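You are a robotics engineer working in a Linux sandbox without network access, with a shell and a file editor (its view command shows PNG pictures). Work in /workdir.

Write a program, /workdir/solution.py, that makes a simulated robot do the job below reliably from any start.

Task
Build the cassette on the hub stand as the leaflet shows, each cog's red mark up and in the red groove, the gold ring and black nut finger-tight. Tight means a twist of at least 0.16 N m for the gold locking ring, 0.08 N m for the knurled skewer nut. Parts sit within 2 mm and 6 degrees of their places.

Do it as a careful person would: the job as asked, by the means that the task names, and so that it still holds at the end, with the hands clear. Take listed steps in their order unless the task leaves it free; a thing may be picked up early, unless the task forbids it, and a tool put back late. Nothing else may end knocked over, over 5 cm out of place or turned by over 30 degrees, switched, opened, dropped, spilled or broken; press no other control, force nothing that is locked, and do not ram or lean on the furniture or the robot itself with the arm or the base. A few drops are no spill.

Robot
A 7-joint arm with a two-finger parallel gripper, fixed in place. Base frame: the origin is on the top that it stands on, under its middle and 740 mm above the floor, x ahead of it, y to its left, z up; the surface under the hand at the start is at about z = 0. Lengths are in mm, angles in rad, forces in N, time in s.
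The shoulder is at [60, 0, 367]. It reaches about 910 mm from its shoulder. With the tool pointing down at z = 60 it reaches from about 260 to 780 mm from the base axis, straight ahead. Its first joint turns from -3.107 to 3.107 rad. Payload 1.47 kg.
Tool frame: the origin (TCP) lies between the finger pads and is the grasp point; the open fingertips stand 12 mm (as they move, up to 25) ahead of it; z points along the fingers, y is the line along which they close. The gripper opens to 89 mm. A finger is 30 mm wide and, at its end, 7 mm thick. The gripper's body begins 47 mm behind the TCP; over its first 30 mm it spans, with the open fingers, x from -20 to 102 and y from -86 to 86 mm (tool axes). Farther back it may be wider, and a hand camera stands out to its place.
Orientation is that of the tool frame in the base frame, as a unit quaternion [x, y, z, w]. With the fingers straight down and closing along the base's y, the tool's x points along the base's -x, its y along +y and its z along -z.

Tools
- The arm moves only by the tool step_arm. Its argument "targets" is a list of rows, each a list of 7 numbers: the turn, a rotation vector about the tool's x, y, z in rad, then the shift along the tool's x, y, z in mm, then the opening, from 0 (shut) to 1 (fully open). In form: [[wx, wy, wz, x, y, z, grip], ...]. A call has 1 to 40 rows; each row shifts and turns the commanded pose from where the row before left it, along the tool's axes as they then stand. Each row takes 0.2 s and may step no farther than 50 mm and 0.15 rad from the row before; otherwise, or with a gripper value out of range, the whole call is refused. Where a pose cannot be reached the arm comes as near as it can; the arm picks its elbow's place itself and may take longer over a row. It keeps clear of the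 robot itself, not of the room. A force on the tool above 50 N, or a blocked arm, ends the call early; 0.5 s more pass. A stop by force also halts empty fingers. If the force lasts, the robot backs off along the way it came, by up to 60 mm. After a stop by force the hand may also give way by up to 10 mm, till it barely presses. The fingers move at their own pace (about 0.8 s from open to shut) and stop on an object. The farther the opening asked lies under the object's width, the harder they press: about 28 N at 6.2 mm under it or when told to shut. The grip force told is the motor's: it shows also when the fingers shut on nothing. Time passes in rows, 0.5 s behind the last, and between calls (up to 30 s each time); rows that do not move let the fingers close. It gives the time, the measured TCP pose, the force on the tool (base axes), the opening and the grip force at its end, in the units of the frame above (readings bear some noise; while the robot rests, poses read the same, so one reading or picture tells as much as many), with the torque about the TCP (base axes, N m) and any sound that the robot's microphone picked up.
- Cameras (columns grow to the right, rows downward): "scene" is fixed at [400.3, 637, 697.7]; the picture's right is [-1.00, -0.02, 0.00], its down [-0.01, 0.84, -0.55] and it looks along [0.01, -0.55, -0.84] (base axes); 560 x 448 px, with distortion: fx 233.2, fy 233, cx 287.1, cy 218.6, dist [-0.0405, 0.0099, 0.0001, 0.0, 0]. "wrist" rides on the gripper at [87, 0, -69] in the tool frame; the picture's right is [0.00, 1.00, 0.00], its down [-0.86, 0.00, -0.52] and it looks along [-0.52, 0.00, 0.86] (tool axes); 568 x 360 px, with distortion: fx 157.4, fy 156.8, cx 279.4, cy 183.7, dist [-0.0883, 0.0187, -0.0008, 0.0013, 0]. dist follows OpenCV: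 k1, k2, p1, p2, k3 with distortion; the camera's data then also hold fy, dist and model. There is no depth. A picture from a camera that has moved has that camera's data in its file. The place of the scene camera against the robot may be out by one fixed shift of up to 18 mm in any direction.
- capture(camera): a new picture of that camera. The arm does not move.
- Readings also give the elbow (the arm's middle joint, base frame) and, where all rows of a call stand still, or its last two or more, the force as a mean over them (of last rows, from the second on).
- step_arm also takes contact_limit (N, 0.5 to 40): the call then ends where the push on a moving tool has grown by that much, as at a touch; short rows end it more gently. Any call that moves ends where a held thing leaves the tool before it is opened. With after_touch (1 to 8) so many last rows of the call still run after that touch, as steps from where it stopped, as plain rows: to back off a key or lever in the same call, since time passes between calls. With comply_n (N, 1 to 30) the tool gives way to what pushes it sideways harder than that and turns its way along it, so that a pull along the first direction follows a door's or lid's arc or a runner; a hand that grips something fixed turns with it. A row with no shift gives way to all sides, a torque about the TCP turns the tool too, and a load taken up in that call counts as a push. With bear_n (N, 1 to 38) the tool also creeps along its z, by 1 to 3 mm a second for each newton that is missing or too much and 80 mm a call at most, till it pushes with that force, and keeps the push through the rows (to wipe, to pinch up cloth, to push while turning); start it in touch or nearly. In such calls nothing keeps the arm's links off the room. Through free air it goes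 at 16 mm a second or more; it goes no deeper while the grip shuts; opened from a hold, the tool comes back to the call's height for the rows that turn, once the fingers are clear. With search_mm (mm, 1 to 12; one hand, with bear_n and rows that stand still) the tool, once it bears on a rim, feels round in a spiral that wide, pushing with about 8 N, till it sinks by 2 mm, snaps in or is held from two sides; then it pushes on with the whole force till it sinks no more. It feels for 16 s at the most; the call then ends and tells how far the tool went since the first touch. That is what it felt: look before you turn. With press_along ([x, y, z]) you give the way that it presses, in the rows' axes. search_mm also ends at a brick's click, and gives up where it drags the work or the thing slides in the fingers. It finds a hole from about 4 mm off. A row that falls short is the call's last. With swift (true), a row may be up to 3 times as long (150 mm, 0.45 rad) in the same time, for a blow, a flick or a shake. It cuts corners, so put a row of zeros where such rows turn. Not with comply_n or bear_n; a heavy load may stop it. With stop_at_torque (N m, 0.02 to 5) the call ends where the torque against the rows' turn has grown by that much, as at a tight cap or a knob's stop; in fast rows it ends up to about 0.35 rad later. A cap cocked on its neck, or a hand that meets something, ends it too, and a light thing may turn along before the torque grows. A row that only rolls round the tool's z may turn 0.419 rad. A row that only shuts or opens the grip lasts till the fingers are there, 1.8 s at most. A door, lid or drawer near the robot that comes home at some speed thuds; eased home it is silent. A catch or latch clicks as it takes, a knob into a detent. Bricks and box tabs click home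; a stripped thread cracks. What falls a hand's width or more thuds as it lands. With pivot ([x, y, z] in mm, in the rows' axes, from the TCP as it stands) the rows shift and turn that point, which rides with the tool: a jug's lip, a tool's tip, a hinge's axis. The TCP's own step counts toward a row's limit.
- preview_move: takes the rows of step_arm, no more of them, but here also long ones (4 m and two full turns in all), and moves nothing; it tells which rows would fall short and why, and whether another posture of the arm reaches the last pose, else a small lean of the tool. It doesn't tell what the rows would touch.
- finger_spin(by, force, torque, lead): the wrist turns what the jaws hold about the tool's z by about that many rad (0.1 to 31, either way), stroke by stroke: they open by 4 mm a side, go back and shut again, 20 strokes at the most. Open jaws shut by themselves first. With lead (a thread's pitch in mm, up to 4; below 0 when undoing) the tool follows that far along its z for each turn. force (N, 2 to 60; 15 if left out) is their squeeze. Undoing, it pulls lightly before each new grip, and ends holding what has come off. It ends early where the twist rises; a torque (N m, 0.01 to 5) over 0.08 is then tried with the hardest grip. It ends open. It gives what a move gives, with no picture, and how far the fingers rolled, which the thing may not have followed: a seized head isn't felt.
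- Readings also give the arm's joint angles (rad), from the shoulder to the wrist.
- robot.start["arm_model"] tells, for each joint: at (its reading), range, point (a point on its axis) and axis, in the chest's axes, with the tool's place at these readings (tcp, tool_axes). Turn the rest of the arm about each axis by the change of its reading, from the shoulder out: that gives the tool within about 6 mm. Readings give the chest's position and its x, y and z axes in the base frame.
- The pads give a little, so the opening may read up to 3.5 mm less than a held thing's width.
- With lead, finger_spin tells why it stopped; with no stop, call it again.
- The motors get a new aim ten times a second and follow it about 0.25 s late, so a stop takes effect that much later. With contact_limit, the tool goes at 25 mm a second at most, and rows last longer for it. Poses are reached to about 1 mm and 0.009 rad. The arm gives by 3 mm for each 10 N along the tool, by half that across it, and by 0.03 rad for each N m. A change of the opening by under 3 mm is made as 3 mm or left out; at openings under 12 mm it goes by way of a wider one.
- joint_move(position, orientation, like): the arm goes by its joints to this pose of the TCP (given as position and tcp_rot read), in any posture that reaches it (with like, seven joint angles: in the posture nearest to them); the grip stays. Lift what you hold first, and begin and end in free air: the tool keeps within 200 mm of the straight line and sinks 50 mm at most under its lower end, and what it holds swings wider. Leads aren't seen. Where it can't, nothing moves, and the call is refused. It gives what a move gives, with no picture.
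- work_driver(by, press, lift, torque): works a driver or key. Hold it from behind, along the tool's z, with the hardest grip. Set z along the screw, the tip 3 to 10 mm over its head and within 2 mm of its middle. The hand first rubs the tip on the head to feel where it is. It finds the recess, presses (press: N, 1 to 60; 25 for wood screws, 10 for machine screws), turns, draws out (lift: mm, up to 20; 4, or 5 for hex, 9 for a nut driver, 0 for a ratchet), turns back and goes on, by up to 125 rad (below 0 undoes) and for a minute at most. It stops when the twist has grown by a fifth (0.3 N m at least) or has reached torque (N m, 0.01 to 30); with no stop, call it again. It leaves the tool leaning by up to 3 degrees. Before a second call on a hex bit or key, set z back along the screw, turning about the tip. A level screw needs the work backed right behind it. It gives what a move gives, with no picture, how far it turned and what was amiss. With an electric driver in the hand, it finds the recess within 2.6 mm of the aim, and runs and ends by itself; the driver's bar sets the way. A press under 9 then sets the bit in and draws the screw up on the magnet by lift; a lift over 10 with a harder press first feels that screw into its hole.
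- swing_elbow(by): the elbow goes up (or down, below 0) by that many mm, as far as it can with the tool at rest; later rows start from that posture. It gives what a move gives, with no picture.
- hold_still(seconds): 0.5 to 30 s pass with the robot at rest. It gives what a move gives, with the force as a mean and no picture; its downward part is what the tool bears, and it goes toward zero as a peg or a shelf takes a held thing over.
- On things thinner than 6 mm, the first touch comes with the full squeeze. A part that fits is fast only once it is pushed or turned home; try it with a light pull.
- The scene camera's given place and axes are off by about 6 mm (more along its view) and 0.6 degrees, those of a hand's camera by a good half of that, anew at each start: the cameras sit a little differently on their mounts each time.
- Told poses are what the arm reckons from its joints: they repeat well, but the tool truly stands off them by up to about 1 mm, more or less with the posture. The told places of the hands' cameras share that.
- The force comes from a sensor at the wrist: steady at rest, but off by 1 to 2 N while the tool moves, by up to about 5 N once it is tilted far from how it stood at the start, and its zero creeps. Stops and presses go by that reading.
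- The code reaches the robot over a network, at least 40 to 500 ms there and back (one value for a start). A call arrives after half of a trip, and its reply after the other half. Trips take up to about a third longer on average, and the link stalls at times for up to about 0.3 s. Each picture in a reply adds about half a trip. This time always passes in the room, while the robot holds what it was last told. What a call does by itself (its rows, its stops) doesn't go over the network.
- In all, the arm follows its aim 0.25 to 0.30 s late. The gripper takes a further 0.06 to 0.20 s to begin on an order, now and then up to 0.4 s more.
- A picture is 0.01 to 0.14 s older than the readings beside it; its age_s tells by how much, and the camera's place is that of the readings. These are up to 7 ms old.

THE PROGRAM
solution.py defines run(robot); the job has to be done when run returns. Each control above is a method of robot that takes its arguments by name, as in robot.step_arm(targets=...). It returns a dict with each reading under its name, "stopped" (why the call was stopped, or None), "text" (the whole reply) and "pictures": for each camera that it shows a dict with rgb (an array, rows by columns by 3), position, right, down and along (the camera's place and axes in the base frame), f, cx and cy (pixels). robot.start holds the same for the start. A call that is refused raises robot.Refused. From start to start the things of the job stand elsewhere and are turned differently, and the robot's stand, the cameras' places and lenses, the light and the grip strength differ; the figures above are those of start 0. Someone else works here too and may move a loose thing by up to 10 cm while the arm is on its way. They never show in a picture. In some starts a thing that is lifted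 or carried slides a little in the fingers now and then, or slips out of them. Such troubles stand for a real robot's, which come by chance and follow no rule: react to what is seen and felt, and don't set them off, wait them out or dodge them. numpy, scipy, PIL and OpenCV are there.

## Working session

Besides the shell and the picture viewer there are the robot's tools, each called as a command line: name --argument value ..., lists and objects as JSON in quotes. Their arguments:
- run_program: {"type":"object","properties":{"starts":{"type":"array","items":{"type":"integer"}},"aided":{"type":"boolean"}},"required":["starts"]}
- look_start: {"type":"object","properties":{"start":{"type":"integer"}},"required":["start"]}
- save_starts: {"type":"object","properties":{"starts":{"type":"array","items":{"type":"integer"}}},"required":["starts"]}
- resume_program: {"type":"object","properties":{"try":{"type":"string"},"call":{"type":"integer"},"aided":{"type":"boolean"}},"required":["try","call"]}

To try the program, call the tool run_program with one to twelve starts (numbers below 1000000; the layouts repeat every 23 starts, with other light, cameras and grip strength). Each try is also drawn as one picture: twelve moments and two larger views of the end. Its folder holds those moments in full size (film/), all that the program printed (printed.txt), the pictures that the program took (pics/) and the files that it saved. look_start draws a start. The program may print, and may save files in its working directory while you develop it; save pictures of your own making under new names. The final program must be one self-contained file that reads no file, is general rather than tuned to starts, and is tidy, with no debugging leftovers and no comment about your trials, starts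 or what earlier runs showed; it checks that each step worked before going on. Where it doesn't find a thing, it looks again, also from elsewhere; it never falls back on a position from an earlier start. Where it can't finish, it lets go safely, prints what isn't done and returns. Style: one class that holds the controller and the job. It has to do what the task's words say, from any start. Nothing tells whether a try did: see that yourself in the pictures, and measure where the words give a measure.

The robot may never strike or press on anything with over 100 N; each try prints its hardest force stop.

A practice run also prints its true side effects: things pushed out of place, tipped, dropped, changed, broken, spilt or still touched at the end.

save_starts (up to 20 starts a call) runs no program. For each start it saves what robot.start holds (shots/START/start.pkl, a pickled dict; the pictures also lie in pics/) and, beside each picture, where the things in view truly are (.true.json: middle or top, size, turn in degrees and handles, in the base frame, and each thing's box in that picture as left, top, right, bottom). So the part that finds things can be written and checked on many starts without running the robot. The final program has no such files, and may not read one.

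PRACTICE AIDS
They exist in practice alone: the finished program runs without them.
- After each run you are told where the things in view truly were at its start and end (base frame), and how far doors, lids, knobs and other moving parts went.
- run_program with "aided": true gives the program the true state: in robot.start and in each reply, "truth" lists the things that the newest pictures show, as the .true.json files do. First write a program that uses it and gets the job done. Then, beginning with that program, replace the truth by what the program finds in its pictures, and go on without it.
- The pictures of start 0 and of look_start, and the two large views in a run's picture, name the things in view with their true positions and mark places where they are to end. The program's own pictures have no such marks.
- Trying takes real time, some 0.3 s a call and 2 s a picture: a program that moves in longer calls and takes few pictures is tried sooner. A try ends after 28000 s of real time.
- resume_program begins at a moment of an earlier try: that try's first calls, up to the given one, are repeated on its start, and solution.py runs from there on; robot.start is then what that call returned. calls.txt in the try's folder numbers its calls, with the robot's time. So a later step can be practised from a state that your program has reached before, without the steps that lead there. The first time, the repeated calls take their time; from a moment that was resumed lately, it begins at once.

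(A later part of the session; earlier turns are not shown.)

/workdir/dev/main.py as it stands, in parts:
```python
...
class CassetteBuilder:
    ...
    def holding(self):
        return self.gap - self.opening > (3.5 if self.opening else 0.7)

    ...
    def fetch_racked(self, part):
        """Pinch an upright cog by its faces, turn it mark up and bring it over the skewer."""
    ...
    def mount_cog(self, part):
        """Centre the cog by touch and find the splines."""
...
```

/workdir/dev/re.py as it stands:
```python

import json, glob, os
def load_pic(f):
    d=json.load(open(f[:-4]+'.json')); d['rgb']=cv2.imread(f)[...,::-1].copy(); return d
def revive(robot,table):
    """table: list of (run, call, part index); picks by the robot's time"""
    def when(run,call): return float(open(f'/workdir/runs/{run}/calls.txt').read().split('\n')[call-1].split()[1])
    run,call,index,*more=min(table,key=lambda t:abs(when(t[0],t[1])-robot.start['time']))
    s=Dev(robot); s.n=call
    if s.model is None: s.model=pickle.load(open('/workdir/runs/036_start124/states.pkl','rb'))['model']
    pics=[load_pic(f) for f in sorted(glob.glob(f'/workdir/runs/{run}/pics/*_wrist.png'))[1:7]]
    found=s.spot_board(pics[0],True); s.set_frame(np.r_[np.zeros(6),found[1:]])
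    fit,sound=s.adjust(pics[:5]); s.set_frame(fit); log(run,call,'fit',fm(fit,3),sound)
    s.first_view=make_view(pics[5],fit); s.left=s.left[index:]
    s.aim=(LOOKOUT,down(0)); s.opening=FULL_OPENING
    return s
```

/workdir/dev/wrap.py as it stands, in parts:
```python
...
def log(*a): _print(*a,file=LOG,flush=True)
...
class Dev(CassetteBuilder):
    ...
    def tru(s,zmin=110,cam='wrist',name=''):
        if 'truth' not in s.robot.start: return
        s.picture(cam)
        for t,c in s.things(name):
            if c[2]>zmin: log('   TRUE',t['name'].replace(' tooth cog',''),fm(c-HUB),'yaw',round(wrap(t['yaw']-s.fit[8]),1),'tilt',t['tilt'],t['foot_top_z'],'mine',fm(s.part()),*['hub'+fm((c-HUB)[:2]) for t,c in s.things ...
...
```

run_program --starts '[187,188,189,190,191,192,193,194,195,196,197,198]'

```text
start 187: the program ran to its end; ended at 1007 s after 519 calls; force stops 0; side effects: none; picture: runs/065_start187/film.png
truly, at the start (base frame, mm): cog spacer middle [341.0, -125.0, 24.0], turned 3.0 degrees; thirty two tooth cog middle [767.0, 150.0, 78.0], turned -177.0 degrees; cog spacer middle [419.0, -121.0, 24.0], turned 3.0 degrees; twenty eight tooth cog middle [357.0, 128.0, 70.0], turned -177.0 degrees; cog spacer middle [497.0, -117.0, 24.0], turned 3.0 degrees; twenty four tooth cog middle [769.0, 103.0, 62.0], turned -177.0 degrees; cog spacer middle [575.0, -113.0, 24.0], turned 3.0 degrees; twenty one tooth cog middle [360.0, 81.0, 56.0], turned -177.0 degrees; cog spacer middle [653.0, -108.0, 24.0], turned 3.0 degrees; eighteen tooth cog middle [362.0, 34.0, 50.0], turned -177.0 degrees; cog spacer middle [731.0, -104.0, 24.0], turned 3.0 degrees; sixteen tooth cog middle [772.0, 56.0, 46.0], turned -177.0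 degrees; cog spacer middle [809.0, -100.0, 24.0], turned 3.0 degrees; fourteen tooth cog middle [771.0, -22.0, 21.0], turned -22.0 degrees; twelve tooth cog middle [371.0, -43.0, 22.0], turned 43.0 degrees; gold locking ring middle [476.0, -47.0, 25.0], turned 3.0 degrees
truly, at the end (base frame, mm): thirty two tooth cog middle [565.0, 79.0, 130.0], turned 3.0 degrees; twenty eight tooth cog middle [565.0, 79.0, 135.0], turned 3.0 degrees; twenty four tooth cog middle [565.0, 79.0, 139.0], turned 3.0 degrees; twenty one tooth cog middle [565.0, 79.0, 144.0], turned 2.0 degrees; eighteen tooth cog middle [565.0, 79.0, 149.0], turned 3.0 degrees; cog spacer middle [565.0, 79.0, 151.0], turned 2.0 degrees; sixteen tooth cog middle [564.0, 86.0, 162.0], turned -1.0 degrees; cog spacer middle [809.0, -100.0, 24.0], turned 3.0 degrees; fourteen tooth cog middle [771.0, -22.0, 21.0], turned -22.0 degrees; twelve tooth cog middle [372.0, -42.0, 22.0], turned 42.0 degrees; gold locking ring middle [477.0, -48.0, 25.0], turned 3.0 degrees; knurled skewer nut middle [667.0, -165.0, 10.0], turned 125.0 degrees; hub stand middle [565.0, 79.0, 101.0], turned 3.0 degrees; cassette board middle [569.0, 9.0, 14.0], turned 3.0 degrees; rusty bearing middle [353.0, 203.0, 24.0], turned -177.0 degrees; scrap tray middle [248.0, 213.0, 13.0], turned 3.0 degrees
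Trouble with the 16-tooth cog: the fingers did not get it
Trouble with the 16-tooth cog: the fingers did not get it
Trouble with the 16-tooth cog: the fingers did not get it
Trouble with the 16-tooth cog: the fingers did not get it
Trouble with the 16-tooth cog: the fingers did not get it
Trouble with the 16-tooth cog: the fingers did not get it
Trouble with the 16-tooth cog: the fingers did not get it
Stopped: the 16-tooth cog could not be fitted. Not done: the 16-tooth cog, spacer 7, the 14-tooth cog, the 12-tooth cog, the gold ring, the skewer nut

start 188: the program ran to its end; ended at 1095 s after 479 calls; force stops 0; side effects: none; picture: runs/065_start188/film.png
truly, at the start (base frame, mm): cog spacer middle [266.0, 85.0, 24.0], turned 2.0 degrees; thirty two tooth cog middle [698.0, 349.0, 78.0], turned -178.0 degrees; cog spacer middle [344.0, 87.0, 24.0], turned 2.0 degrees; twenty eight tooth cog middle [289.0, 338.0, 70.0], turned -178.0 degrees; cog spacer middle [422.0, 89.0, 24.0], turned 2.0 degrees; twenty four tooth cog middle [700.0, 302.0, 62.0], turned -178.0 degrees; cog spacer middle [500.0, 91.0, 24.0], turned 2.0 degrees; twenty one tooth cog middle [290.0, 291.0, 56.0], turned -178.0 degrees; cog spacer middle [578.0, 94.0, 24.0], turned 2.0 degrees; eighteen tooth cog middle [291.0, 244.0, 50.0], turned -178.0 degrees; cog spacer middle [656.0, 96.0, 24.0], turned 2.0 degrees; sixteen tooth cog middle [701.0, 255.0, 46.0], turned -178.0 degrees; cog spacer middle [734.0, 98.0, 24.0], turned 2.0 degrees; fourteen tooth cog middle [698.0, 177.0, 21.0], turned -23.0 degrees; twelve tooth cog middle [298.0, 166.0, 22.0], turned 42.0 degrees; gold locking ring middle [403.0, 159.0, 25.0], turned 2.0 degrees
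truly, at the end (base frame, mm): thirty two tooth cog middle [495.0, 283.0, 130.0], turned 1.0 degrees; twenty eight tooth cog middle [496.0, 283.0, 135.0], turned 0.0 degrees; twenty four tooth cog middle [496.0, 283.0, 139.0], turned 0.0 degrees; twenty one tooth cog middle [496.0, 283.0, 144.0], turned 0.0 degrees; eighteen tooth cog middle [496.0, 283.0, 149.0], turned 0.0 degrees; sixteen tooth cog middle [495.0, 283.0, 153.0], turned 2.0 degrees; fourteen tooth cog middle [496.0, 283.0, 158.0], turned 2.0 degrees; twelve tooth cog middle [496.0, 283.0, 161.0], turned 0.0 degrees; gold locking ring middle [496.0, 283.0, 163.0], turned 111.0 degrees; knurled skewer nut middle [496.0, 283.0, 185.0], turned 154.0 degrees; hub stand middle [496.0, 283.0, 101.0], turned 1.0 degrees; cassette board middle [497.0, 213.0, 14.0], turned 2.0 degrees; cassette leaflet middle [558.0, 502.0, 133.0], turned -1.0 degrees; rusty bearing middle [287.0, 413.0, 24.0], turned -178.0 degrees; scrap tray middle [181.0, 425.0, 13.0], turned 2.0 degrees

start 189: the program ran to its end; ended at 978 s after 469 calls; force stops 0; side effects: none; picture: runs/065_start189/film.png
truly, at the start (base frame, mm): cog spacer middle [291.0, -200.0, 24.0], turned 4.0 degrees; thirty two tooth cog middle [712.0, 81.0, 78.0], turned -176.0 degrees; cog spacer middle [369.0, -194.0, 24.0], turned 4.0 degrees; twenty eight tooth cog middle [303.0, 53.0, 70.0], turned -176.0 degrees; cog spacer middle [446.0, -189.0, 24.0], turned 4.0 degrees; twenty four tooth cog middle [715.0, 35.0, 62.0], turned -176.0 degrees; cog spacer middle [524.0, -184.0, 24.0], turned 4.0 degrees; twenty one tooth cog middle [306.0, 6.0, 56.0], turned -176.0 degrees; cog spacer middle [602.0, -178.0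, 24.0], turned 4.0 degrees; eighteen tooth cog middle [309.0, -40.0, 50.0], turned -176.0 degrees; cog spacer middle [680.0, -173.0, 24.0], turned 4.0 degrees; sixteen tooth cog middle [718.0, -12.0, 46.0], turned -176.0 degrees; cog spacer middle [758.0, -168.0, 24.0], turned 4.0 degrees; fourteen tooth cog middle [718.0, -90.0, 21.0], turned -21.0 degrees; twelve tooth cog middle [319.0, -118.0, 22.0], turned 44.0 degrees; gold locking ring middle [425.0, -120.0, 25.0], turned 4.0 degrees
truly, at the end (base frame, mm): thirty two tooth cog middle [511.0, 8.0, 130.0], turned 3.0 degrees; twenty eight tooth cog middle [511.0, 8.0, 135.0], turned 3.0 degrees; twenty four tooth cog middle [511.0, 8.0, 139.0], turned 3.0 degrees; twenty one tooth cog middle [511.0, 8.0, 144.0], turned 3.0 degrees; eighteen tooth cog middle [511.0, 8.0, 149.0], turned 3.0 degrees; sixteen tooth cog middle [511.0, 7.0, 153.0], turned 3.0 degrees; fourteen tooth cog middle [511.0, 8.0, 158.0], turned 4.0 degrees; twelve tooth cog middle [511.0, 8.0, 161.0], turned 4.0 degrees; gold locking ring middle [511.0, 8.0, 163.0], turned 118.0 degrees; knurled skewer nut middle [511.0, 8.0, 185.0], turned -178.0 degrees; hub stand middle [511.0, 8.0, 101.0], turned 4.0 degrees; cassette board middle [516.0, -62.0, 14.0], turned 4.0 degrees; cassette leaflet middle [583.0, 252.0, 133.0], turned -3.0 degrees; rusty bearing middle [297.0, 128.0, 24.0], turned -176.0 degrees; scrap tray middle [192.0, 136.0, 13.0], turned 4.0 degrees

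start 190: the program ran to its end; ended at 611 s after 312 calls; force stops 0; side effects: none; picture: runs/065_start190/film.png
truly, at the start (base frame, mm): cog spacer middle [299.0, -97.0, 24.0], turned -5.0 degrees; thirty two tooth cog middle [758.0, 118.0, 78.0], turned 175.0 degrees; cog spacer middle [377.0, -103.0, 24.0], turned -5.0 degrees; twenty eight tooth cog middle [349.0, 152.0, 70.0], turned 175.0 degrees; cog spacer middle [455.0, -110.0, 24.0], turned -5.0 degrees; twenty four tooth cog middle [754.0, 71.0, 62.0], turned 175.0 degrees; cog spacer middle [532.0, -116.0, 24.0], turned -5.0 degrees; twenty one tooth cog middle [345.0, 105.0, 56.0], turned 175.0 degrees; cog spacer middle [610.0, -123.0, 24.0], turned -5.0 degrees; eighteen tooth cog middle [341.0, 58.0, 50.0], turned 175.0 degrees; cog spacer middle [688.0, -129.0, 24.0], turned -5.0 degrees; sixteen tooth cog middle [750.0, 24.0, 46.0], turned 175.0 degrees; cog spacer middle [766.0, -136.0, 24.0], turned -5.0 degrees; fourteen tooth cog middle [738.0, -53.0, 21.0], turned -30.0 degrees; twelve tooth cog middle [340.0, -20.0, 22.0], turned 35.0 degrees; gold locking ring middle [444.0, -39.0, 25.0], turned -5.0 degrees
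truly, at the end (base frame, mm): thirty two tooth cog middle [548.0, 75.0, 130.0], turned -5.0 degrees; twenty eight tooth cog middle [548.0, 75.0, 135.0], turned -5.0 degrees; twenty four tooth cog middle [548.0, 75.0, 139.0], turned -6.0 degrees; twenty one tooth cog middle [548.0, 75.0, 144.0], turned -6.0 degrees; eighteen tooth cog middle [548.0, 75.0, 149.0], turned -5.0 degrees; sixteen tooth cog middle [548.0, 75.0, 154.0], turned -5.0 degrees; cog spacer middle [765.0, -136.0, 24.0], turned -5.0 degrees; fourteen tooth cog middle [738.0, -53.0, 21.0], turned -30.0 degrees; twelve tooth cog middle [340.0, -20.0, 22.0], turned 35.0 degrees; gold locking ring middle [443.0, -38.0, 25.0], turned -5.0 degrees; knurled skewer nut middle [621.0, -178.0, 10.0], turned -88.0 degrees; hub stand middle [548.0, 75.0, 101.0], turned -5.0 degrees; cassette board middle [542.0, 5.0, 14.0], turned -5.0 degrees; rusty bearing middle [355.0, 227.0, 24.0], turned 175.0 degrees; cassette leaflet middle [680.0, 309.0, 133.0], turned -10.0 degrees
Trouble with the 16-tooth cog: it is stuck on the hub
Trouble with the 16-tooth cog: it is stuck on the hub
Trouble with the 16-tooth cog: it is stuck on the hub
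Trouble with the 16-tooth cog: it is stuck on the hub
Trouble with the 16-tooth cog: it is stuck on the hub
Trouble with the 16-tooth cog: it is stuck on the hub
Trouble with the 16-tooth cog: it is stuck on the hub
Trouble with the 16-tooth cog: it is stuck on the hub
Stopped: the 16-tooth cog could not be fitted. Not done: the 16-tooth cog, spacer 7, the 14-tooth cog, the 12-tooth cog, the gold ring, the skewer nut

start 191: the program ran to its end; ended at 1013 s after 473 calls; force stops 0; side effects: none; picture: runs/065_start191/film.png
truly, at the start (base frame, mm): cog spacer middle [334.0, 140.0, 24.0], turned 50.0 degrees; thirty two tooth cog middle [426.0, 637.0, 78.0], turned -130.0 degrees; cog spacer middle [385.0, 199.0, 24.0], turned 50.0 degrees; twenty eight tooth cog middle [161.0, 324.0, 70.0], turned -130.0 degrees; cog spacer middle [435.0, 259.0, 24.0], turned 50.0 degrees; twenty four tooth cog middle [461.0, 607.0, 62.0], turned -130.0 degrees; cog spacer middle [485.0, 318.0, 24.0], turned 50.0 degrees; twenty one tooth cog middle [197.0, 294.0, 56.0], turned -130.0 degrees; cog spacer middle [536.0, 378.0, 24.0], turned 50.0 degrees; eighteen tooth cog middle [232.0, 264.0, 50.0], turned -130.0 degrees; cog spacer middle [586.0, 437.0, 24.0], turned 50.0 degrees; sixteen tooth cog middle [497.0, 577.0, 46.0], turned -130.0 degrees; cog spacer middle [636.0, 497.0, 24.0], turned 50.0 degrees; fourteen tooth cog middle [553.0, 523.0, 21.0], turned 25.0 degrees; twelve tooth cog middle [295.0, 217.0, 22.0], turned 90.0 degrees; gold locking ring middle [371.0, 291.0, 25.0], turned 50.0 degrees
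truly, at the end (base frame, mm): thirty two tooth cog middle [339.0, 442.0, 130.0], turned 49.0 degrees; twenty eight tooth cog middle [339.0, 442.0, 135.0], turned 49.0 degrees; twenty four tooth cog middle [339.0, 442.0, 139.0], turned 49.0 degrees; twenty one tooth cog middle [339.0, 442.0, 144.0], turned 49.0 degrees; eighteen tooth cog middle [339.0, 442.0, 149.0], turned 49.0 degrees; sixteen tooth cog middle [339.0, 442.0, 153.0], turned 50.0 degrees; fourteen tooth cog middle [339.0, 442.0, 158.0], turned 50.0 degrees; twelve tooth cog middle [339.0, 442.0, 161.0], turned 49.0 degrees; gold locking ring middle [339.0, 442.0, 163.0], turned 161.0 degrees; knurled skewer nut middle [339.0, 442.0, 185.0], turned -93.0 degrees; hub stand middle [339.0, 442.0, 101.0], turned 50.0 degrees; cassette board middle [392.0, 397.0, 14.0], turned 50.0 degrees; rusty bearing middle [103.0, 373.0, 24.0], turned -130.0 degrees; cassette leaflet middle [188.0, 708.0, 133.0], turned 42.0 degrees; scrap tray middle [24.0, 303.0, 13.0], turned 50.0 degrees

start 192: the program ran to its end; ended at 1166 s after 481 calls; force stops 0; side effects: none; picture: runs/065_start192/film.png
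truly, at the start (base frame, mm): cog spacer middle [324.0, -241.0, 24.0], turned -4.0 degrees; thirty two tooth cog middle [779.0, -20.0, 78.0], turned 176.0 degrees; cog spacer middle [402.0, -247.0, 24.0], turned -4.0 degrees; twenty eight tooth cog middle [370.0, 8.0, 70.0], turned 176.0 degrees; cog spacer middle [479.0, -252.0, 24.0], turned -4.0 degrees; twenty four tooth cog middle [776.0, -67.0, 62.0], turned 176.0 degrees; cog spacer middle [557.0, -257.0, 24.0], turned -4.0 degrees; twenty one tooth cog middle [367.0, -39.0, 56.0], turned 176.0 degrees; cog spacer middle [635.0, -263.0, 24.0], turned -4.0 degrees; eighteen tooth cog middle [364.0, -86.0, 50.0], turned 176.0 degrees; cog spacer middle [713.0, -268.0, 24.0], turned -4.0 degrees; sixteen tooth cog middle [773.0, -114.0, 46.0], turned 176.0 degrees; cog spacer middle [791.0, -273.0, 24.0], turned -4.0 degrees; fourteen tooth cog middle [762.0, -191.0, 21.0], turned -29.0 degrees; twelve tooth cog middle [363.0, -164.0, 22.0], turned 36.0 degrees; gold locking ring middle [467.0, -181.0, 25.0], turned -4.0 degrees
truly, at the end (base frame, mm): thirty two tooth cog middle [571.0, -66.0, 130.0], turned -4.0 degrees; twenty eight tooth cog middle [571.0, -66.0, 135.0], turned -5.0 degrees; twenty four tooth cog middle [571.0, -66.0, 139.0], turned -5.0 degrees; twenty one tooth cog middle [571.0, -66.0, 144.0], turned -5.0 degrees; eighteen tooth cog middle [571.0, -66.0, 149.0], turned -5.0 degrees; sixteen tooth cog middle [571.0, -66.0, 153.0], turned -5.0 degrees; fourteen tooth cog middle [571.0, -66.0, 158.0], turned -4.0 degrees; twelve tooth cog middle [571.0, -66.0, 161.0], turned -4.0 degrees; gold locking ring middle [571.0, -66.0, 163.0], turned 114.0 degrees; knurled skewer nut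 middle [571.0, -66.0, 185.0], turned 13.0 degrees; hub stand middle [571.0, -66.0, 101.0], turned -4.0 degrees; cassette board middle [566.0, -136.0, 14.0], turned -4.0 degrees; cassette leaflet middle [698.0, 194.0, 133.0], turned -6.0 degrees; rusty bearing middle [375.0, 83.0, 24.0], turned 176.0 degrees; scrap tray middle [271.0, 105.0, 13.0], turned -4.0 degrees

start 193: the program ran to its end; ended at 1093 s after 544 calls; force stops 0; side effects: none; picture: runs/065_start193/film.png
truly, at the start (base frame, mm): cog spacer middle [362.0, 68.0, 24.0], turned 38.0 degrees; thirty two tooth cog middle [552.0, 536.0, 78.0], turned -142.0 degrees; cog spacer middle [424.0, 116.0, 24.0], turned 38.0 degrees; twenty eight tooth cog middle [230.0, 284.0, 70.0], turned -142.0 degrees; cog spacer middle [485.0, 164.0, 24.0], turned 38.0 degrees; twenty four tooth cog middle [581.0, 499.0, 62.0], turned -142.0 degrees; cog spacer middle [546.0, 212.0, 24.0], turned 38.0 degrees; twenty one tooth cog middle [259.0, 247.0, 56.0], turned -142.0 degrees; cog spacer middle [608.0, 260.0, 24.0], turned 38.0 degrees; eighteen tooth cog middle [288.0, 210.0, 50.0], turned -142.0 degrees; cog spacer middle [669.0, 308.0, 24.0], turned 38.0 degrees; sixteen tooth cog middle [610.0, 462.0, 46.0], turned -142.0 degrees; cog spacer middle [731.0, 356.0, 24.0], turned 38.0 degrees; fourteen tooth cog middle [654.0, 398.0, 21.0], turned 13.0 degrees; twelve tooth cog middle [340.0, 151.0, 22.0], turned 78.0 degrees; gold locking ring middle [428.0, 208.0, 25.0], turned 38.0 degrees
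truly, at the end (base frame, mm): thirty two tooth cog middle [428.0, 363.0, 130.0], turned 37.0 degrees; twenty eight tooth cog middle [428.0, 363.0, 135.0], turned 37.0 degrees; twenty four tooth cog middle [428.0, 363.0, 139.0], turned 37.0 degrees; twenty one tooth cog middle [428.0, 363.0, 144.0], turned 37.0 degrees; eighteen tooth cog middle [428.0, 363.0, 149.0], turned 37.0 degrees; sixteen tooth cog middle [428.0, 363.0, 153.0], turned 38.0 degrees; fourteen tooth cog middle [428.0, 363.0, 158.0], turned 38.0 degrees; twelve tooth cog middle [428.0, 363.0, 161.0], turned 38.0 degrees; gold locking ring middle [428.0, 363.0, 163.0], turned 155.0 degrees; knurled skewer nut middle [428.0, 363.0, 185.0], turned 82.0 degrees; hub stand middle [428.0, 363.0, 101.0], turned 38.0 degrees; cassette board middle [471.0, 308.0, 14.0], turned 38.0 degrees; cassette leaflet middle [310.0, 613.0, 133.0], turned 21.0 degrees; rusty bearing middle [183.0, 343.0, 24.0], turned -142.0 degrees; scrap tray middle [91.0, 290.0, 13.0], turned 38.0 degrees
Trouble with the skewer nut: it is not in sight

start 194: the program ran to its end; ended at 994 s after 476 calls; force stops 0; side effects: none; picture: runs/065_start194/film.png
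truly, at the start (base frame, mm): cog spacer middle [328.0, -63.0, 24.0], turned 3.0 degrees; thirty two tooth cog middle [753.0, 213.0, 78.0], turned -177.0 degrees; cog spacer middle [406.0, -59.0, 24.0], turned 3.0 degrees; twenty eight tooth cog middle [343.0, 190.0, 70.0], turned -177.0 degrees; cog spacer middle [484.0, -54.0, 24.0], turned 3.0 degrees; twenty four tooth cog middle [755.0, 166.0, 62.0], turned -177.0 degrees; cog spacer middle [562.0, -50.0, 24.0], turned 3.0 degrees; twenty one tooth cog middle [346.0, 143.0, 56.0], turned -177.0 degrees; cog spacer middle [640.0, -46.0, 24.0], turned 3.0 degrees; eighteen tooth cog middle [348.0, 96.0, 50.0], turned -177.0 degrees; cog spacer middle [717.0, -41.0, 24.0], turned 3.0 degrees; sixteen tooth cog middle [758.0, 119.0, 46.0], turned -177.0 degrees; cog spacer middle [795.0, -37.0, 24.0], turned 3.0 degrees; fourteen tooth cog middle [757.0, 41.0, 21.0], turned -22.0 degrees; twelve tooth cog middle [358.0, 19.0, 22.0], turned 43.0 degrees; gold locking ring middle [463.0, 15.0, 25.0], turned 3.0 degrees
truly, at the end (base frame, mm): thirty two tooth cog middle [551.0, 142.0, 130.0], turned 3.0 degrees; twenty eight tooth cog middle [551.0, 142.0, 135.0], turned 2.0 degrees; twenty four tooth cog middle [551.0, 142.0, 139.0], turned 2.0 degrees; twenty one tooth cog middle [551.0, 142.0, 144.0], turned 2.0 degrees; eighteen tooth cog middle [551.0, 142.0, 149.0], turned 2.0 degrees; sixteen tooth cog middle [551.0, 142.0, 153.0], turned 2.0 degrees; fourteen tooth cog middle [551.0, 142.0, 158.0], turned 2.0 degrees; twelve tooth cog middle [551.0, 142.0, 161.0], turned 2.0 degrees; gold locking ring middle [551.0, 142.0, 163.0], turned 113.0 degrees; knurled skewer nut middle [551.0, 142.0, 185.0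], turned -113.0 degrees; hub stand middle [551.0, 142.0, 101.0], turned 3.0 degrees; cassette board middle [555.0, 72.0, 14.0], turned 3.0 degrees; rusty bearing middle [339.0, 265.0, 24.0], turned -177.0 degrees; cassette leaflet middle [593.0, 447.0, 133.0], turned 7.0 degrees; scrap tray middle [234.0, 275.0, 13.0], turned 3.0 degrees

start 195: the program ran to its end; ended at 959 s after 462 calls; force stops 0; side effects: none; picture: runs/065_start195/film.png
truly, at the start (base frame, mm): cog spacer middle [315.0, -191.0, 24.0], turned 4.0 degrees; thirty two tooth cog middle [734.0, 94.0, 78.0], turned -176.0 degrees; cog spacer middle [393.0, -185.0, 24.0], turned 4.0 degrees; twenty eight tooth cog middle [325.0, 63.0, 70.0], turned -176.0 degrees; cog spacer middle [470.0, -179.0, 24.0], turned 4.0 degrees; twenty four tooth cog middle [737.0, 47.0, 62.0], turned -176.0 degrees; cog spacer middle [548.0, -173.0, 24.0], turned 4.0 degrees; twenty one tooth cog middle [328.0, 16.0, 56.0], turned -176.0 degrees; cog spacer middle [626.0, -167.0, 24.0], turned 4.0 degrees; eighteen tooth cog middle [332.0, -31.0, 50.0], turned -176.0 degrees; cog spacer middle [704.0, -161.0, 24.0], turned 4.0 degrees; sixteen tooth cog middle [741.0, 0.0, 46.0], turned -176.0 degrees; cog spacer middle [781.0, -155.0, 24.0], turned 4.0 degrees; fourteen tooth cog middle [742.0, -78.0, 21.0], turned -21.0 degrees; twelve tooth cog middle [343.0, -108.0, 22.0], turned 44.0 degrees; gold locking ring middle [448.0, -110.0, 25.0], turned 4.0 degrees
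truly, at the end (base frame, mm): thirty two tooth cog middle [534.0, 19.0, 130.0], turned 4.0 degrees; twenty eight tooth cog middle [534.0, 19.0, 135.0], turned 4.0 degrees; twenty four tooth cog middle [534.0, 18.0, 139.0], turned 4.0 degrees; twenty one tooth cog middle [534.0, 19.0, 144.0], turned 3.0 degrees; eighteen tooth cog middle [534.0, 19.0, 149.0], turned 3.0 degrees; sixteen tooth cog middle [534.0, 19.0, 153.0], turned 3.0 degrees; fourteen tooth cog middle [534.0, 19.0, 158.0], turned 3.0 degrees; twelve tooth cog middle [534.0, 19.0, 161.0], turned 4.0 degrees; gold locking ring middle [534.0, 19.0, 163.0], turned 119.0 degrees; knurled skewer nut middle [534.0, 19.0, 185.0], turned 151.0 degrees; hub stand middle [534.0, 19.0, 101.0], turned 4.0 degrees; cassette board middle [539.0, -51.0, 14.0], turned 4.0 degrees; rusty bearing middle [319.0, 138.0, 24.0], turned -176.0 degrees; cassette leaflet middle [603.0, 339.0, 133.0], turned 2.0 degrees; scrap tray middle [213.0, 145.0, 13.0], turned 4.0 degrees

start 196: the program ran to its end; ended at 1051 s after 476 calls; force stops 0; side effects: none; picture: runs/065_start196/film.png
truly, at the start (base frame, mm): cog spacer middle [324.0, -63.0, 24.0], turned 0.0 degrees; thirty two tooth cog middle [762.0, 190.0, 78.0], turned -180.0 degrees; cog spacer middle [402.0, -63.0, 24.0], turned 0.0 degrees; twenty eight tooth cog middle [352.0, 189.0, 70.0], turned -180.0 degrees; cog spacer middle [480.0, -63.0, 24.0], turned 0.0 degrees; twenty four tooth cog middle [762.0, 143.0, 62.0], turned -180.0 degrees; cog spacer middle [558.0, -62.0, 24.0], turned 0.0 degrees; twenty one tooth cog middle [352.0, 142.0, 56.0], turned -180.0 degrees; cog spacer middle [636.0, -62.0, 24.0], turned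 0.0 degrees; eighteen tooth cog middle [352.0, 95.0, 50.0], turned -180.0 degrees; cog spacer middle [714.0, -62.0, 24.0], turned 0.0 degrees; sixteen tooth cog middle [762.0, 96.0, 46.0], turned -180.0 degrees; cog spacer middle [792.0, -61.0, 24.0], turned 0.0 degrees; fourteen tooth cog middle [757.0, 19.0, 21.0], turned -25.0 degrees; twelve tooth cog middle [357.0, 17.0, 22.0], turned 40.0 degrees; gold locking ring middle [462.0, 7.0, 25.0], turned 0.0 degrees
truly, at the end (base frame, mm): thirty two tooth cog middle [557.0, 130.0, 130.0], turned 0.0 degrees; twenty eight tooth cog middle [557.0, 130.0, 135.0], turned -1.0 degrees; twenty four tooth cog middle [557.0, 130.0, 139.0], turned -1.0 degrees; twenty one tooth cog middle [557.0, 130.0, 144.0], turned -1.0 degrees; eighteen tooth cog middle [557.0, 130.0, 149.0], turned -1.0 degrees; sixteen tooth cog middle [557.0, 130.0, 153.0], turned -1.0 degrees; fourteen tooth cog middle [557.0, 130.0, 158.0], turned 1.0 degrees; twelve tooth cog middle [557.0, 130.0, 161.0], turned 0.0 degrees; gold locking ring middle [557.0, 130.0, 163.0], turned 113.0 degrees; knurled skewer nut middle [557.0, 130.0, 185.0], turned 59.0 degrees; hub stand middle [557.0, 130.0, 101.0], turned 0.0 degrees; cassette board middle [557.0, 60.0, 14.0], turned 0.0 degrees; cassette leaflet middle [630.0, 336.0, 133.0], turned -1.0 degrees; rusty bearing middle [351.0, 264.0, 24.0], turned -180.0 degrees; scrap tray middle [246.0, 278.0, 13.0], turned 0.0 degrees

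start 197: the program ran to its end; ended at 1079 s after 495 calls; force stops 0; side effects: none; picture: runs/065_start197/film.png
truly, at the start (base frame, mm): cog spacer middle [295.0, -125.0, 24.0], turned -6.0 degrees; thirty two tooth cog middle [757.0, 82.0, 78.0], turned 174.0 degrees; cog spacer middle [373.0, -133.0, 24.0], turned -6.0 degrees; twenty eight tooth cog middle [349.0, 122.0, 70.0], turned 174.0 degrees; cog spacer middle [450.0, -141.0, 24.0], turned -6.0 degrees; twenty four tooth cog middle [752.0, 35.0, 62.0], turned 174.0 degrees; cog spacer middle [528.0, -148.0, 24.0], turned -6.0 degrees; twenty one tooth cog middle [344.0, 76.0, 56.0], turned 174.0 degrees; cog spacer middle [606.0, -156.0, 24.0], turned -6.0 degrees; eighteen tooth cog middle [340.0, 29.0, 50.0], turned 174.0 degrees; cog spacer middle [683.0, -164.0, 24.0], turned -6.0 degrees; sixteen tooth cog middle [748.0, -12.0, 46.0], turned 174.0 degrees; cog spacer middle [761.0, -172.0, 24.0], turned -6.0 degrees; fourteen tooth cog middle [735.0, -89.0, 21.0], turned -31.0 degrees; twelve tooth cog middle [337.0, -49.0, 22.0], turned 34.0 degrees; gold locking ring middle [440.0, -69.0, 25.0], turned -6.0 degrees
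truly, at the end (base frame, mm): thirty two tooth cog middle [547.0, 42.0, 130.0], turned -6.0 degrees; twenty eight tooth cog middle [547.0, 42.0, 135.0], turned -6.0 degrees; twenty four tooth cog middle [547.0, 42.0, 139.0], turned -6.0 degrees; twenty one tooth cog middle [547.0, 42.0, 144.0], turned -6.0 degrees; eighteen tooth cog middle [547.0, 42.0, 149.0], turned -6.0 degrees; sixteen tooth cog middle [547.0, 42.0, 153.0], turned -6.0 degrees; fourteen tooth cog middle [547.0, 42.0, 158.0], turned -6.0 degrees; twelve tooth cog middle [547.0, 42.0, 161.0], turned -5.0 degrees; gold locking ring middle [547.0, 42.0, 163.0], turned 106.0 degrees; knurled skewer nut middle [547.0, 42.0, 185.0], turned 78.0 degrees; hub stand middle [547.0, 42.0, 101.0], turned -5.0 degrees; cassette board middle [540.0, -27.0, 14.0], turned -6.0 degrees; cassette leaflet middle [677.0, 245.0, 133.0], turned -5.0 degrees; rusty bearing middle [356.0, 197.0, 24.0], turned 174.0 degrees; scrap tray middle [253.0, 223.0, 13.0], turned -6.0 degrees

start 198: the program ran to its end; ended at 1135 s after 493 calls; force stops 0; side effects: none; picture: runs/065_start198/film.png
truly, at the start (base frame, mm): cog spacer middle [426.0, -68.0, 24.0], turned 40.0 degrees; thirty two tooth cog middle [596.0, 408.0, 78.0], turned -140.0 degrees; cog spacer middle [485.0, -18.0, 24.0], turned 40.0 degrees; twenty eight tooth cog middle [284.0, 142.0, 70.0], turned -140.0 degrees; cog spacer middle [544.0, 33.0, 24.0], turned 40.0 degrees; twenty four tooth cog middle [627.0, 372.0, 62.0], turned -140.0 degrees; cog spacer middle [604.0, 83.0, 24.0], turned 40.0 degrees; twenty one tooth cog middle [315.0, 106.0, 56.0], turned -140.0 degrees; cog spacer middle [663.0, 134.0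, 24.0], turned 40.0 degrees; eighteen tooth cog middle [345.0, 71.0, 50.0], turned -140.0 degrees; cog spacer middle [722.0, 185.0, 24.0], turned 40.0 degrees; sixteen tooth cog middle [657.0, 336.0, 46.0], turned -140.0 degrees; cog spacer middle [782.0, 235.0, 24.0], turned 40.0 degrees; fourteen tooth cog middle [704.0, 274.0, 21.0], turned 15.0 degrees; twelve tooth cog middle [400.0, 15.0, 22.0], turned 80.0 degrees; gold locking ring middle [486.0, 75.0, 25.0], turned 40.0 degrees
truly, at the end (base frame, mm): thirty two tooth cog middle [479.0, 230.0, 130.0], turned 40.0 degrees; twenty eight tooth cog middle [479.0, 230.0, 135.0], turned 40.0 degrees; twenty four tooth cog middle [479.0, 230.0, 139.0], turned 40.0 degrees; twenty one tooth cog middle [479.0, 230.0, 144.0], turned 39.0 degrees; eighteen tooth cog middle [479.0, 230.0, 149.0], turned 39.0 degrees; sixteen tooth cog middle [479.0, 230.0, 153.0], turned 40.0 degrees; fourteen tooth cog middle [479.0, 230.0, 158.0], turned 39.0 degrees; twelve tooth cog middle [479.0, 230.0, 161.0], turned 39.0 degrees; gold locking ring middle [479.0, 230.0, 163.0], turned 150.0 degrees; knurled skewer nut middle [479.0, 230.0, 185.0], turned 114.0 degrees; hub stand middle [479.0, 230.0, 101.0], turned 40.0 degrees; cassette board middle [525.0, 176.0, 14.0], turned 40.0 degrees; rusty bearing middle [236.0, 199.0, 24.0], turned -140.0 degrees; cassette leaflet middle [390.0, 537.0, 133.0], turned 30.0 degrees; scrap tray middle [146.0, 143.0, 13.0], turned 40.0 degrees
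Trouble with the 32-tooth cog: stopped in row 5: the held thing left the tool; the commanded pose is now the measured one
```

```bash
cd /workdir; head -c 700 runs/065_start190/calls.txt; echo; grep -n "capture" runs/065_start190/calls.txt | cut -c1-60 | tail -4; grep -n "capture" runs/065_start187/calls.txt | cut -c1-60 | sed -n 15,30p
```

```text
1 5.7 s joint_move
2 6.9 s step_arm
3 7.0 s capture
4 10.2 s step_arm
5 10.3 s capture
6 13.0 s step_arm
7 13.1 s capture
8 15.0 s step_arm
9 15.1 s capture
10 17.6 s step_arm
11 17.7 s capture
12 19.9 s step_arm
13 22.7 s joint_move
14 23.5 s step_arm
15 23.6 s capture
16 26.4 s joint_move
17 29.7 s step_arm
18 31.5 s step_arm
19 33.4 s step_arm
20 37.4 s step_arm
21 38.7 s step_arm
22 41.0 s step_arm
23 44.0 s step_arm
24 46.9 s step_arm
25 48.3 s step_arm
26 50.6 s step_arm
27 52.0 s step_arm
28 53.9 s step_arm
29 55.7 s step_arm
30 57.6 s step_arm
31 60.6 s step_arm
32 61.7 s step_arm
33 63.1 s step_arm
34 65.5 s joint_move
35 66.9 s step_arm
36 67.0 s capture
37 69.9 s joint_move
38 72.
180:180 366.0 s capture
201:201 407.6 s capture
226:226 468.6 s capture
247:247 509.9 s capture
200:200 406.5 s capture
225:225 461.6 s capture
246:246 503.5 s capture
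270:270 551.1 s capture
275:275 559.2 s capture
278:278 563.0 s capture
281:281 566.9 s capture
284:284 577.7 s capture
286:286 580.5 s capture
289:289 585.2 s capture
292:292 589.7 s capture
295:295 593.6 s capture
311:311 627.4 s capture
315:315 634.3 s capture
317:317 636.5 s capture
320:320 641.1 s capture
```

View /workdir/runs/065_start187/film.png

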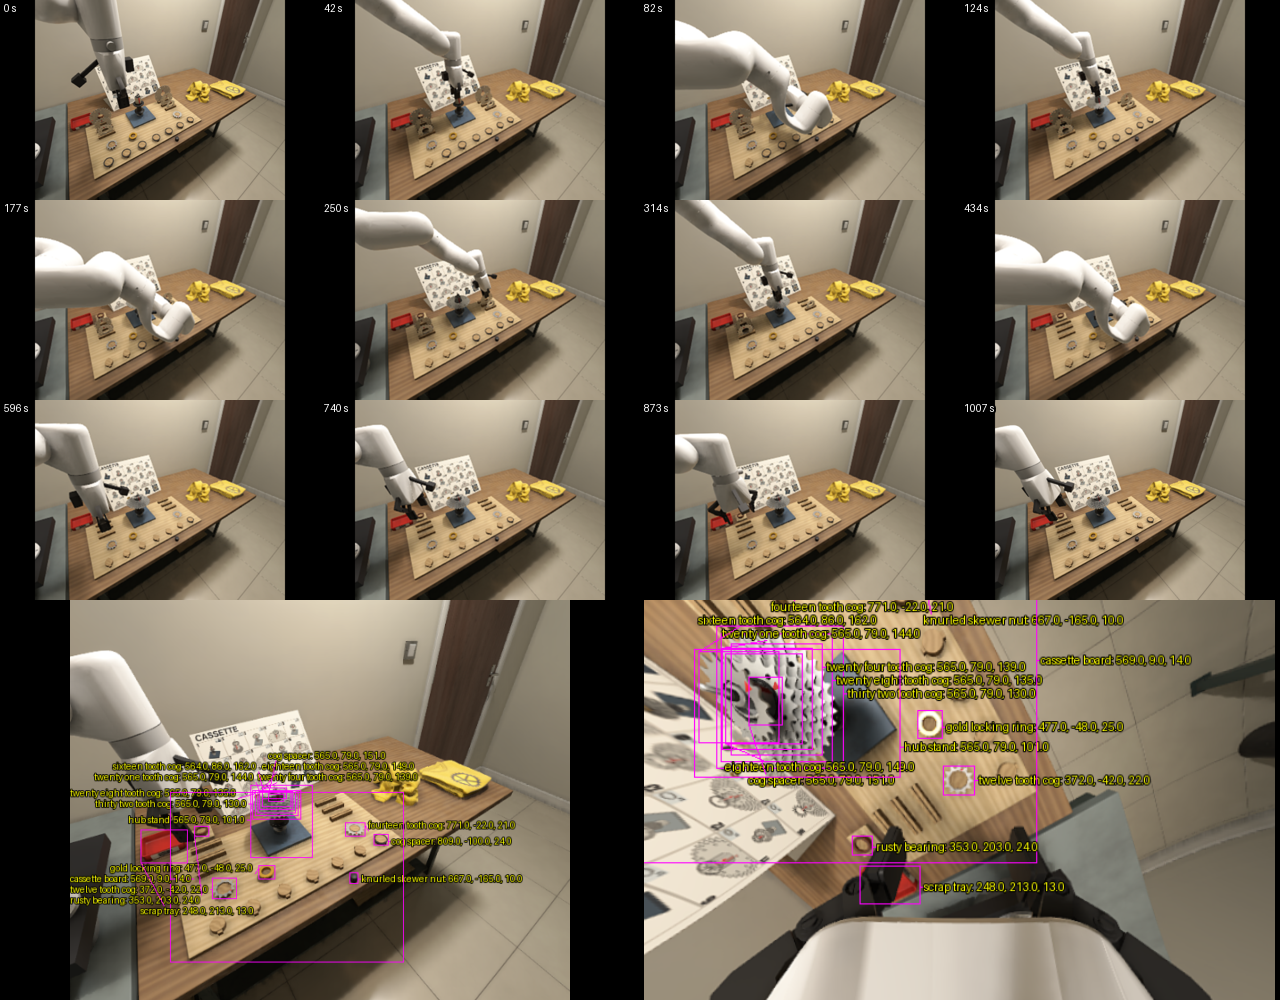

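```bash
cd /workdir && sed -n 244,272p runs/065_start187/calls.txt | tr '\n' ';'; echo; sed -n 245,290p runs/065_start190/calls.txt | tr '\n' ';'
cat > dev/e14.py <<'E'

def run(robot):
    s=revive(robot,[('065_start187',247,11),('065_start190',248,11)]); part=s.left[0]
    try:
        s.fetch_racked(part); s.mount_cog(part); log('holding',s.holding())
    except RuntimeError as e: log('ERR',e)
    s.tru(150)
E
cat dev/main.py dev/wrap.py dev/re.py dev/e14.py > solution.py
```

```text
244 501.9 s joint_move;245 503.4 s step_arm;246 503.5 s capture;247 506.4 s joint_move;248 508.8 s step_arm;249 509.7 s step_arm;250 511.4 s step_arm;251 512.6 s step_arm;252 520.1 s step_arm;253 521.1 s joint_move;254 522.1 s step_arm;255 524.2 s step_arm;256 526.6 s step_arm;257 529.7 s step_arm;258 530.6 s step_arm;259 533.0 s step_arm;260 535.6 s step_arm;261 538.3 s step_arm;262 539.8 s step_arm;263 542.3 s step_arm;264 543.5 s step_arm;265 544.4 s step_arm;266 546.3 s step_arm;267 548.4 s joint_move;268 549.3 s joint_move;269 551.0 s step_arm;270 551.1 s capture;271 554.0 s joint_move;272 556.7 s joint_move;
245 508.4 s joint_move;246 509.9 s step_arm;247 509.9 s capture;248 512.8 s joint_move;249 515.2 s step_arm;250 516.8 s step_arm;251 518.1 s step_arm;252 525.5 s step_arm;253 526.4 s joint_move;254 527.5 s step_arm;255 529.6 s step_arm;256 531.7 s step_arm;257 534.9 s step_arm;258 535.8 s step_arm;259 538.1 s step_arm;260 540.7 s step_arm;261 543.5 s step_arm;262 545.1 s step_arm;263 547.5 s step_arm;264 558.0 s step_arm;265 559.5 s step_arm;266 560.6 s step_arm;267 561.8 s step_arm;268 562.9 s step_arm;269 563.8 s step_arm;270 564.9 s step_arm;271 566.1 s step_arm;272 567.2 s step_arm;273 568.3 s step_arm;274 569.2 s step_arm;275 570.3 s step_arm;276 571.5 s step_arm;277 572.6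 s step_arm;278 573.7 s step_arm;279 574.5 s step_arm;280 575.9 s step_arm;281 577.0 s step_arm;282 578.1 s step_arm;283 579.2 s step_arm;284 580.0 s step_arm;285 581.2 s step_arm;286 582.3 s step_arm;287 583.4 s step_arm;288 584.6 s step_arm;289 585.4 s step_arm;290 586.6 s step_arm;
```

resume_program --try "065_start187" --call 247 --aided false

```text
start 187: the program ran to its end; ended at 554 s after 19 calls; force stops 0; side effects: cog is still touched; picture: runs/066_start187/film.png
truly, at the start (base frame, mm): cog spacer middle [341.0, -125.0, 24.0], turned 3.0 degrees; thirty two tooth cog middle [767.0, 150.0, 78.0], turned -177.0 degrees; cog spacer middle [419.0, -121.0, 24.0], turned 3.0 degrees; twenty eight tooth cog middle [357.0, 128.0, 70.0], turned -177.0 degrees; cog spacer middle [497.0, -117.0, 24.0], turned 3.0 degrees; twenty four tooth cog middle [769.0, 103.0, 62.0], turned -177.0 degrees; cog spacer middle [575.0, -113.0, 24.0], turned 3.0 degrees; twenty one tooth cog middle [360.0, 81.0, 56.0], turned -177.0 degrees; cog spacer middle [653.0, -108.0, 24.0], turned 3.0 degrees; eighteen tooth cog middle [362.0, 34.0, 50.0], turned -177.0 degrees; cog spacer middle [731.0, -104.0, 24.0], turned 3.0 degrees; sixteen tooth cog middle [772.0, 56.0, 46.0], turned -177.0 degrees; cog spacer middle [809.0, -100.0, 24.0], turned 3.0 degrees; fourteen tooth cog middle [771.0, -22.0, 21.0], turned -22.0 degrees; twelve tooth cog middle [371.0, -43.0, 22.0], turned 43.0 degrees; gold locking ring middle [476.0, -47.0, 25.0], turned 3.0 degrees
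truly, at the end (base frame, mm): thirty two tooth cog middle [565.0, 79.0, 130.0], turned 3.0 degrees; twenty eight tooth cog middle [565.0, 79.0, 135.0], turned 3.0 degrees; twenty four tooth cog middle [565.0, 79.0, 139.0], turned 3.0 degrees; twenty one tooth cog middle [565.0, 79.0, 144.0], turned 3.0 degrees; eighteen tooth cog middle [565.0, 79.0, 149.0], turned 3.0 degrees; cog spacer middle [565.0, 80.0, 151.0], turned 3.0 degrees; sixteen tooth cog middle [568.0, 86.0, 162.0], turned -8.0 degrees; cog spacer middle [809.0, -100.0, 24.0], turned 3.0 degrees; twelve tooth cog middle [371.0, -43.0, 22.0], turned 43.0 degrees; gold locking ring middle [477.0, -48.0, 25.0], turned 3.0 degrees; knurled skewer nut middle [667.0, -165.0, 10.0], turned 125.0 degrees; hub stand middle [565.0, 79.0, 101.0], turned 3.0 degrees; cassette board middle [569.0, 9.0, 14.0], turned 3.0 degrees; rusty bearing middle [353.0, 203.0, 24.0], turned -177.0 degrees; cassette leaflet middle [620.0, 362.0, 133.0], turned 12.0 degrees; scrap tray middle [248.0, 213.0, 13.0], turned 3.0 degrees
```

resume_program --try "065_start190" --call 248 --aided false

```text
start 190: the program ran to its end; ended at 549 s after 16 calls; force stops 0; side effects: cog is still touched; cog is still touched; picture: runs/067_start190/film.png
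truly, at the start (base frame, mm): cog spacer middle [299.0, -97.0, 24.0], turned -5.0 degrees; thirty two tooth cog middle [758.0, 118.0, 78.0], turned 175.0 degrees; cog spacer middle [377.0, -103.0, 24.0], turned -5.0 degrees; twenty eight tooth cog middle [349.0, 152.0, 70.0], turned 175.0 degrees; cog spacer middle [455.0, -110.0, 24.0], turned -5.0 degrees; twenty four tooth cog middle [754.0, 71.0, 62.0], turned 175.0 degrees; cog spacer middle [532.0, -116.0, 24.0], turned -5.0 degrees; twenty one tooth cog middle [345.0, 105.0, 56.0], turned 175.0 degrees; cog spacer middle [610.0, -123.0, 24.0], turned -5.0 degrees; eighteen tooth cog middle [341.0, 58.0, 50.0], turned 175.0 degrees; cog spacer middle [688.0, -129.0, 24.0], turned -5.0 degrees; sixteen tooth cog middle [750.0, 24.0, 46.0], turned 175.0 degrees; cog spacer middle [766.0, -136.0, 24.0], turned -5.0 degrees; fourteen tooth cog middle [738.0, -53.0, 21.0], turned -30.0 degrees; twelve tooth cog middle [340.0, -20.0, 22.0], turned 35.0 degrees; gold locking ring middle [444.0, -39.0, 25.0], turned -5.0 degrees
truly, at the end (base frame, mm): thirty two tooth cog middle [548.0, 75.0, 130.0], turned -5.0 degrees; twenty eight tooth cog middle [548.0, 75.0, 134.0], turned -5.0 degrees; twenty four tooth cog middle [548.0, 75.0, 139.0], turned -5.0 degrees; twenty one tooth cog middle [548.0, 75.0, 144.0], turned -5.0 degrees; eighteen tooth cog middle [548.0, 75.0, 151.0], turned -5.0 degrees; cog spacer middle [548.0, 75.0, 153.0], turned -7.0 degrees; sixteen tooth cog middle [548.0, 75.0, 160.0], turned -5.0 degrees; cog spacer middle [765.0, -136.0, 24.0], turned -5.0 degrees; twelve tooth cog middle [340.0, -20.0, 22.0], turned 35.0 degrees; gold locking ring middle [443.0, -38.0, 25.0], turned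 -5.0 degrees; knurled skewer nut middle [621.0, -178.0, 10.0], turned -88.0 degrees; hub stand middle [548.0, 75.0, 101.0], turned -5.0 degrees; cassette board middle [543.0, 5.0, 14.0], turned -5.0 degrees; cassette leaflet middle [680.0, 309.0, 133.0], turned -10.0 degrees; rusty bearing middle [355.0, 227.0, 24.0], turned 175.0 degrees; scrap tray middle [252.0, 250.0, 13.0], turned -5.0 degrees
```

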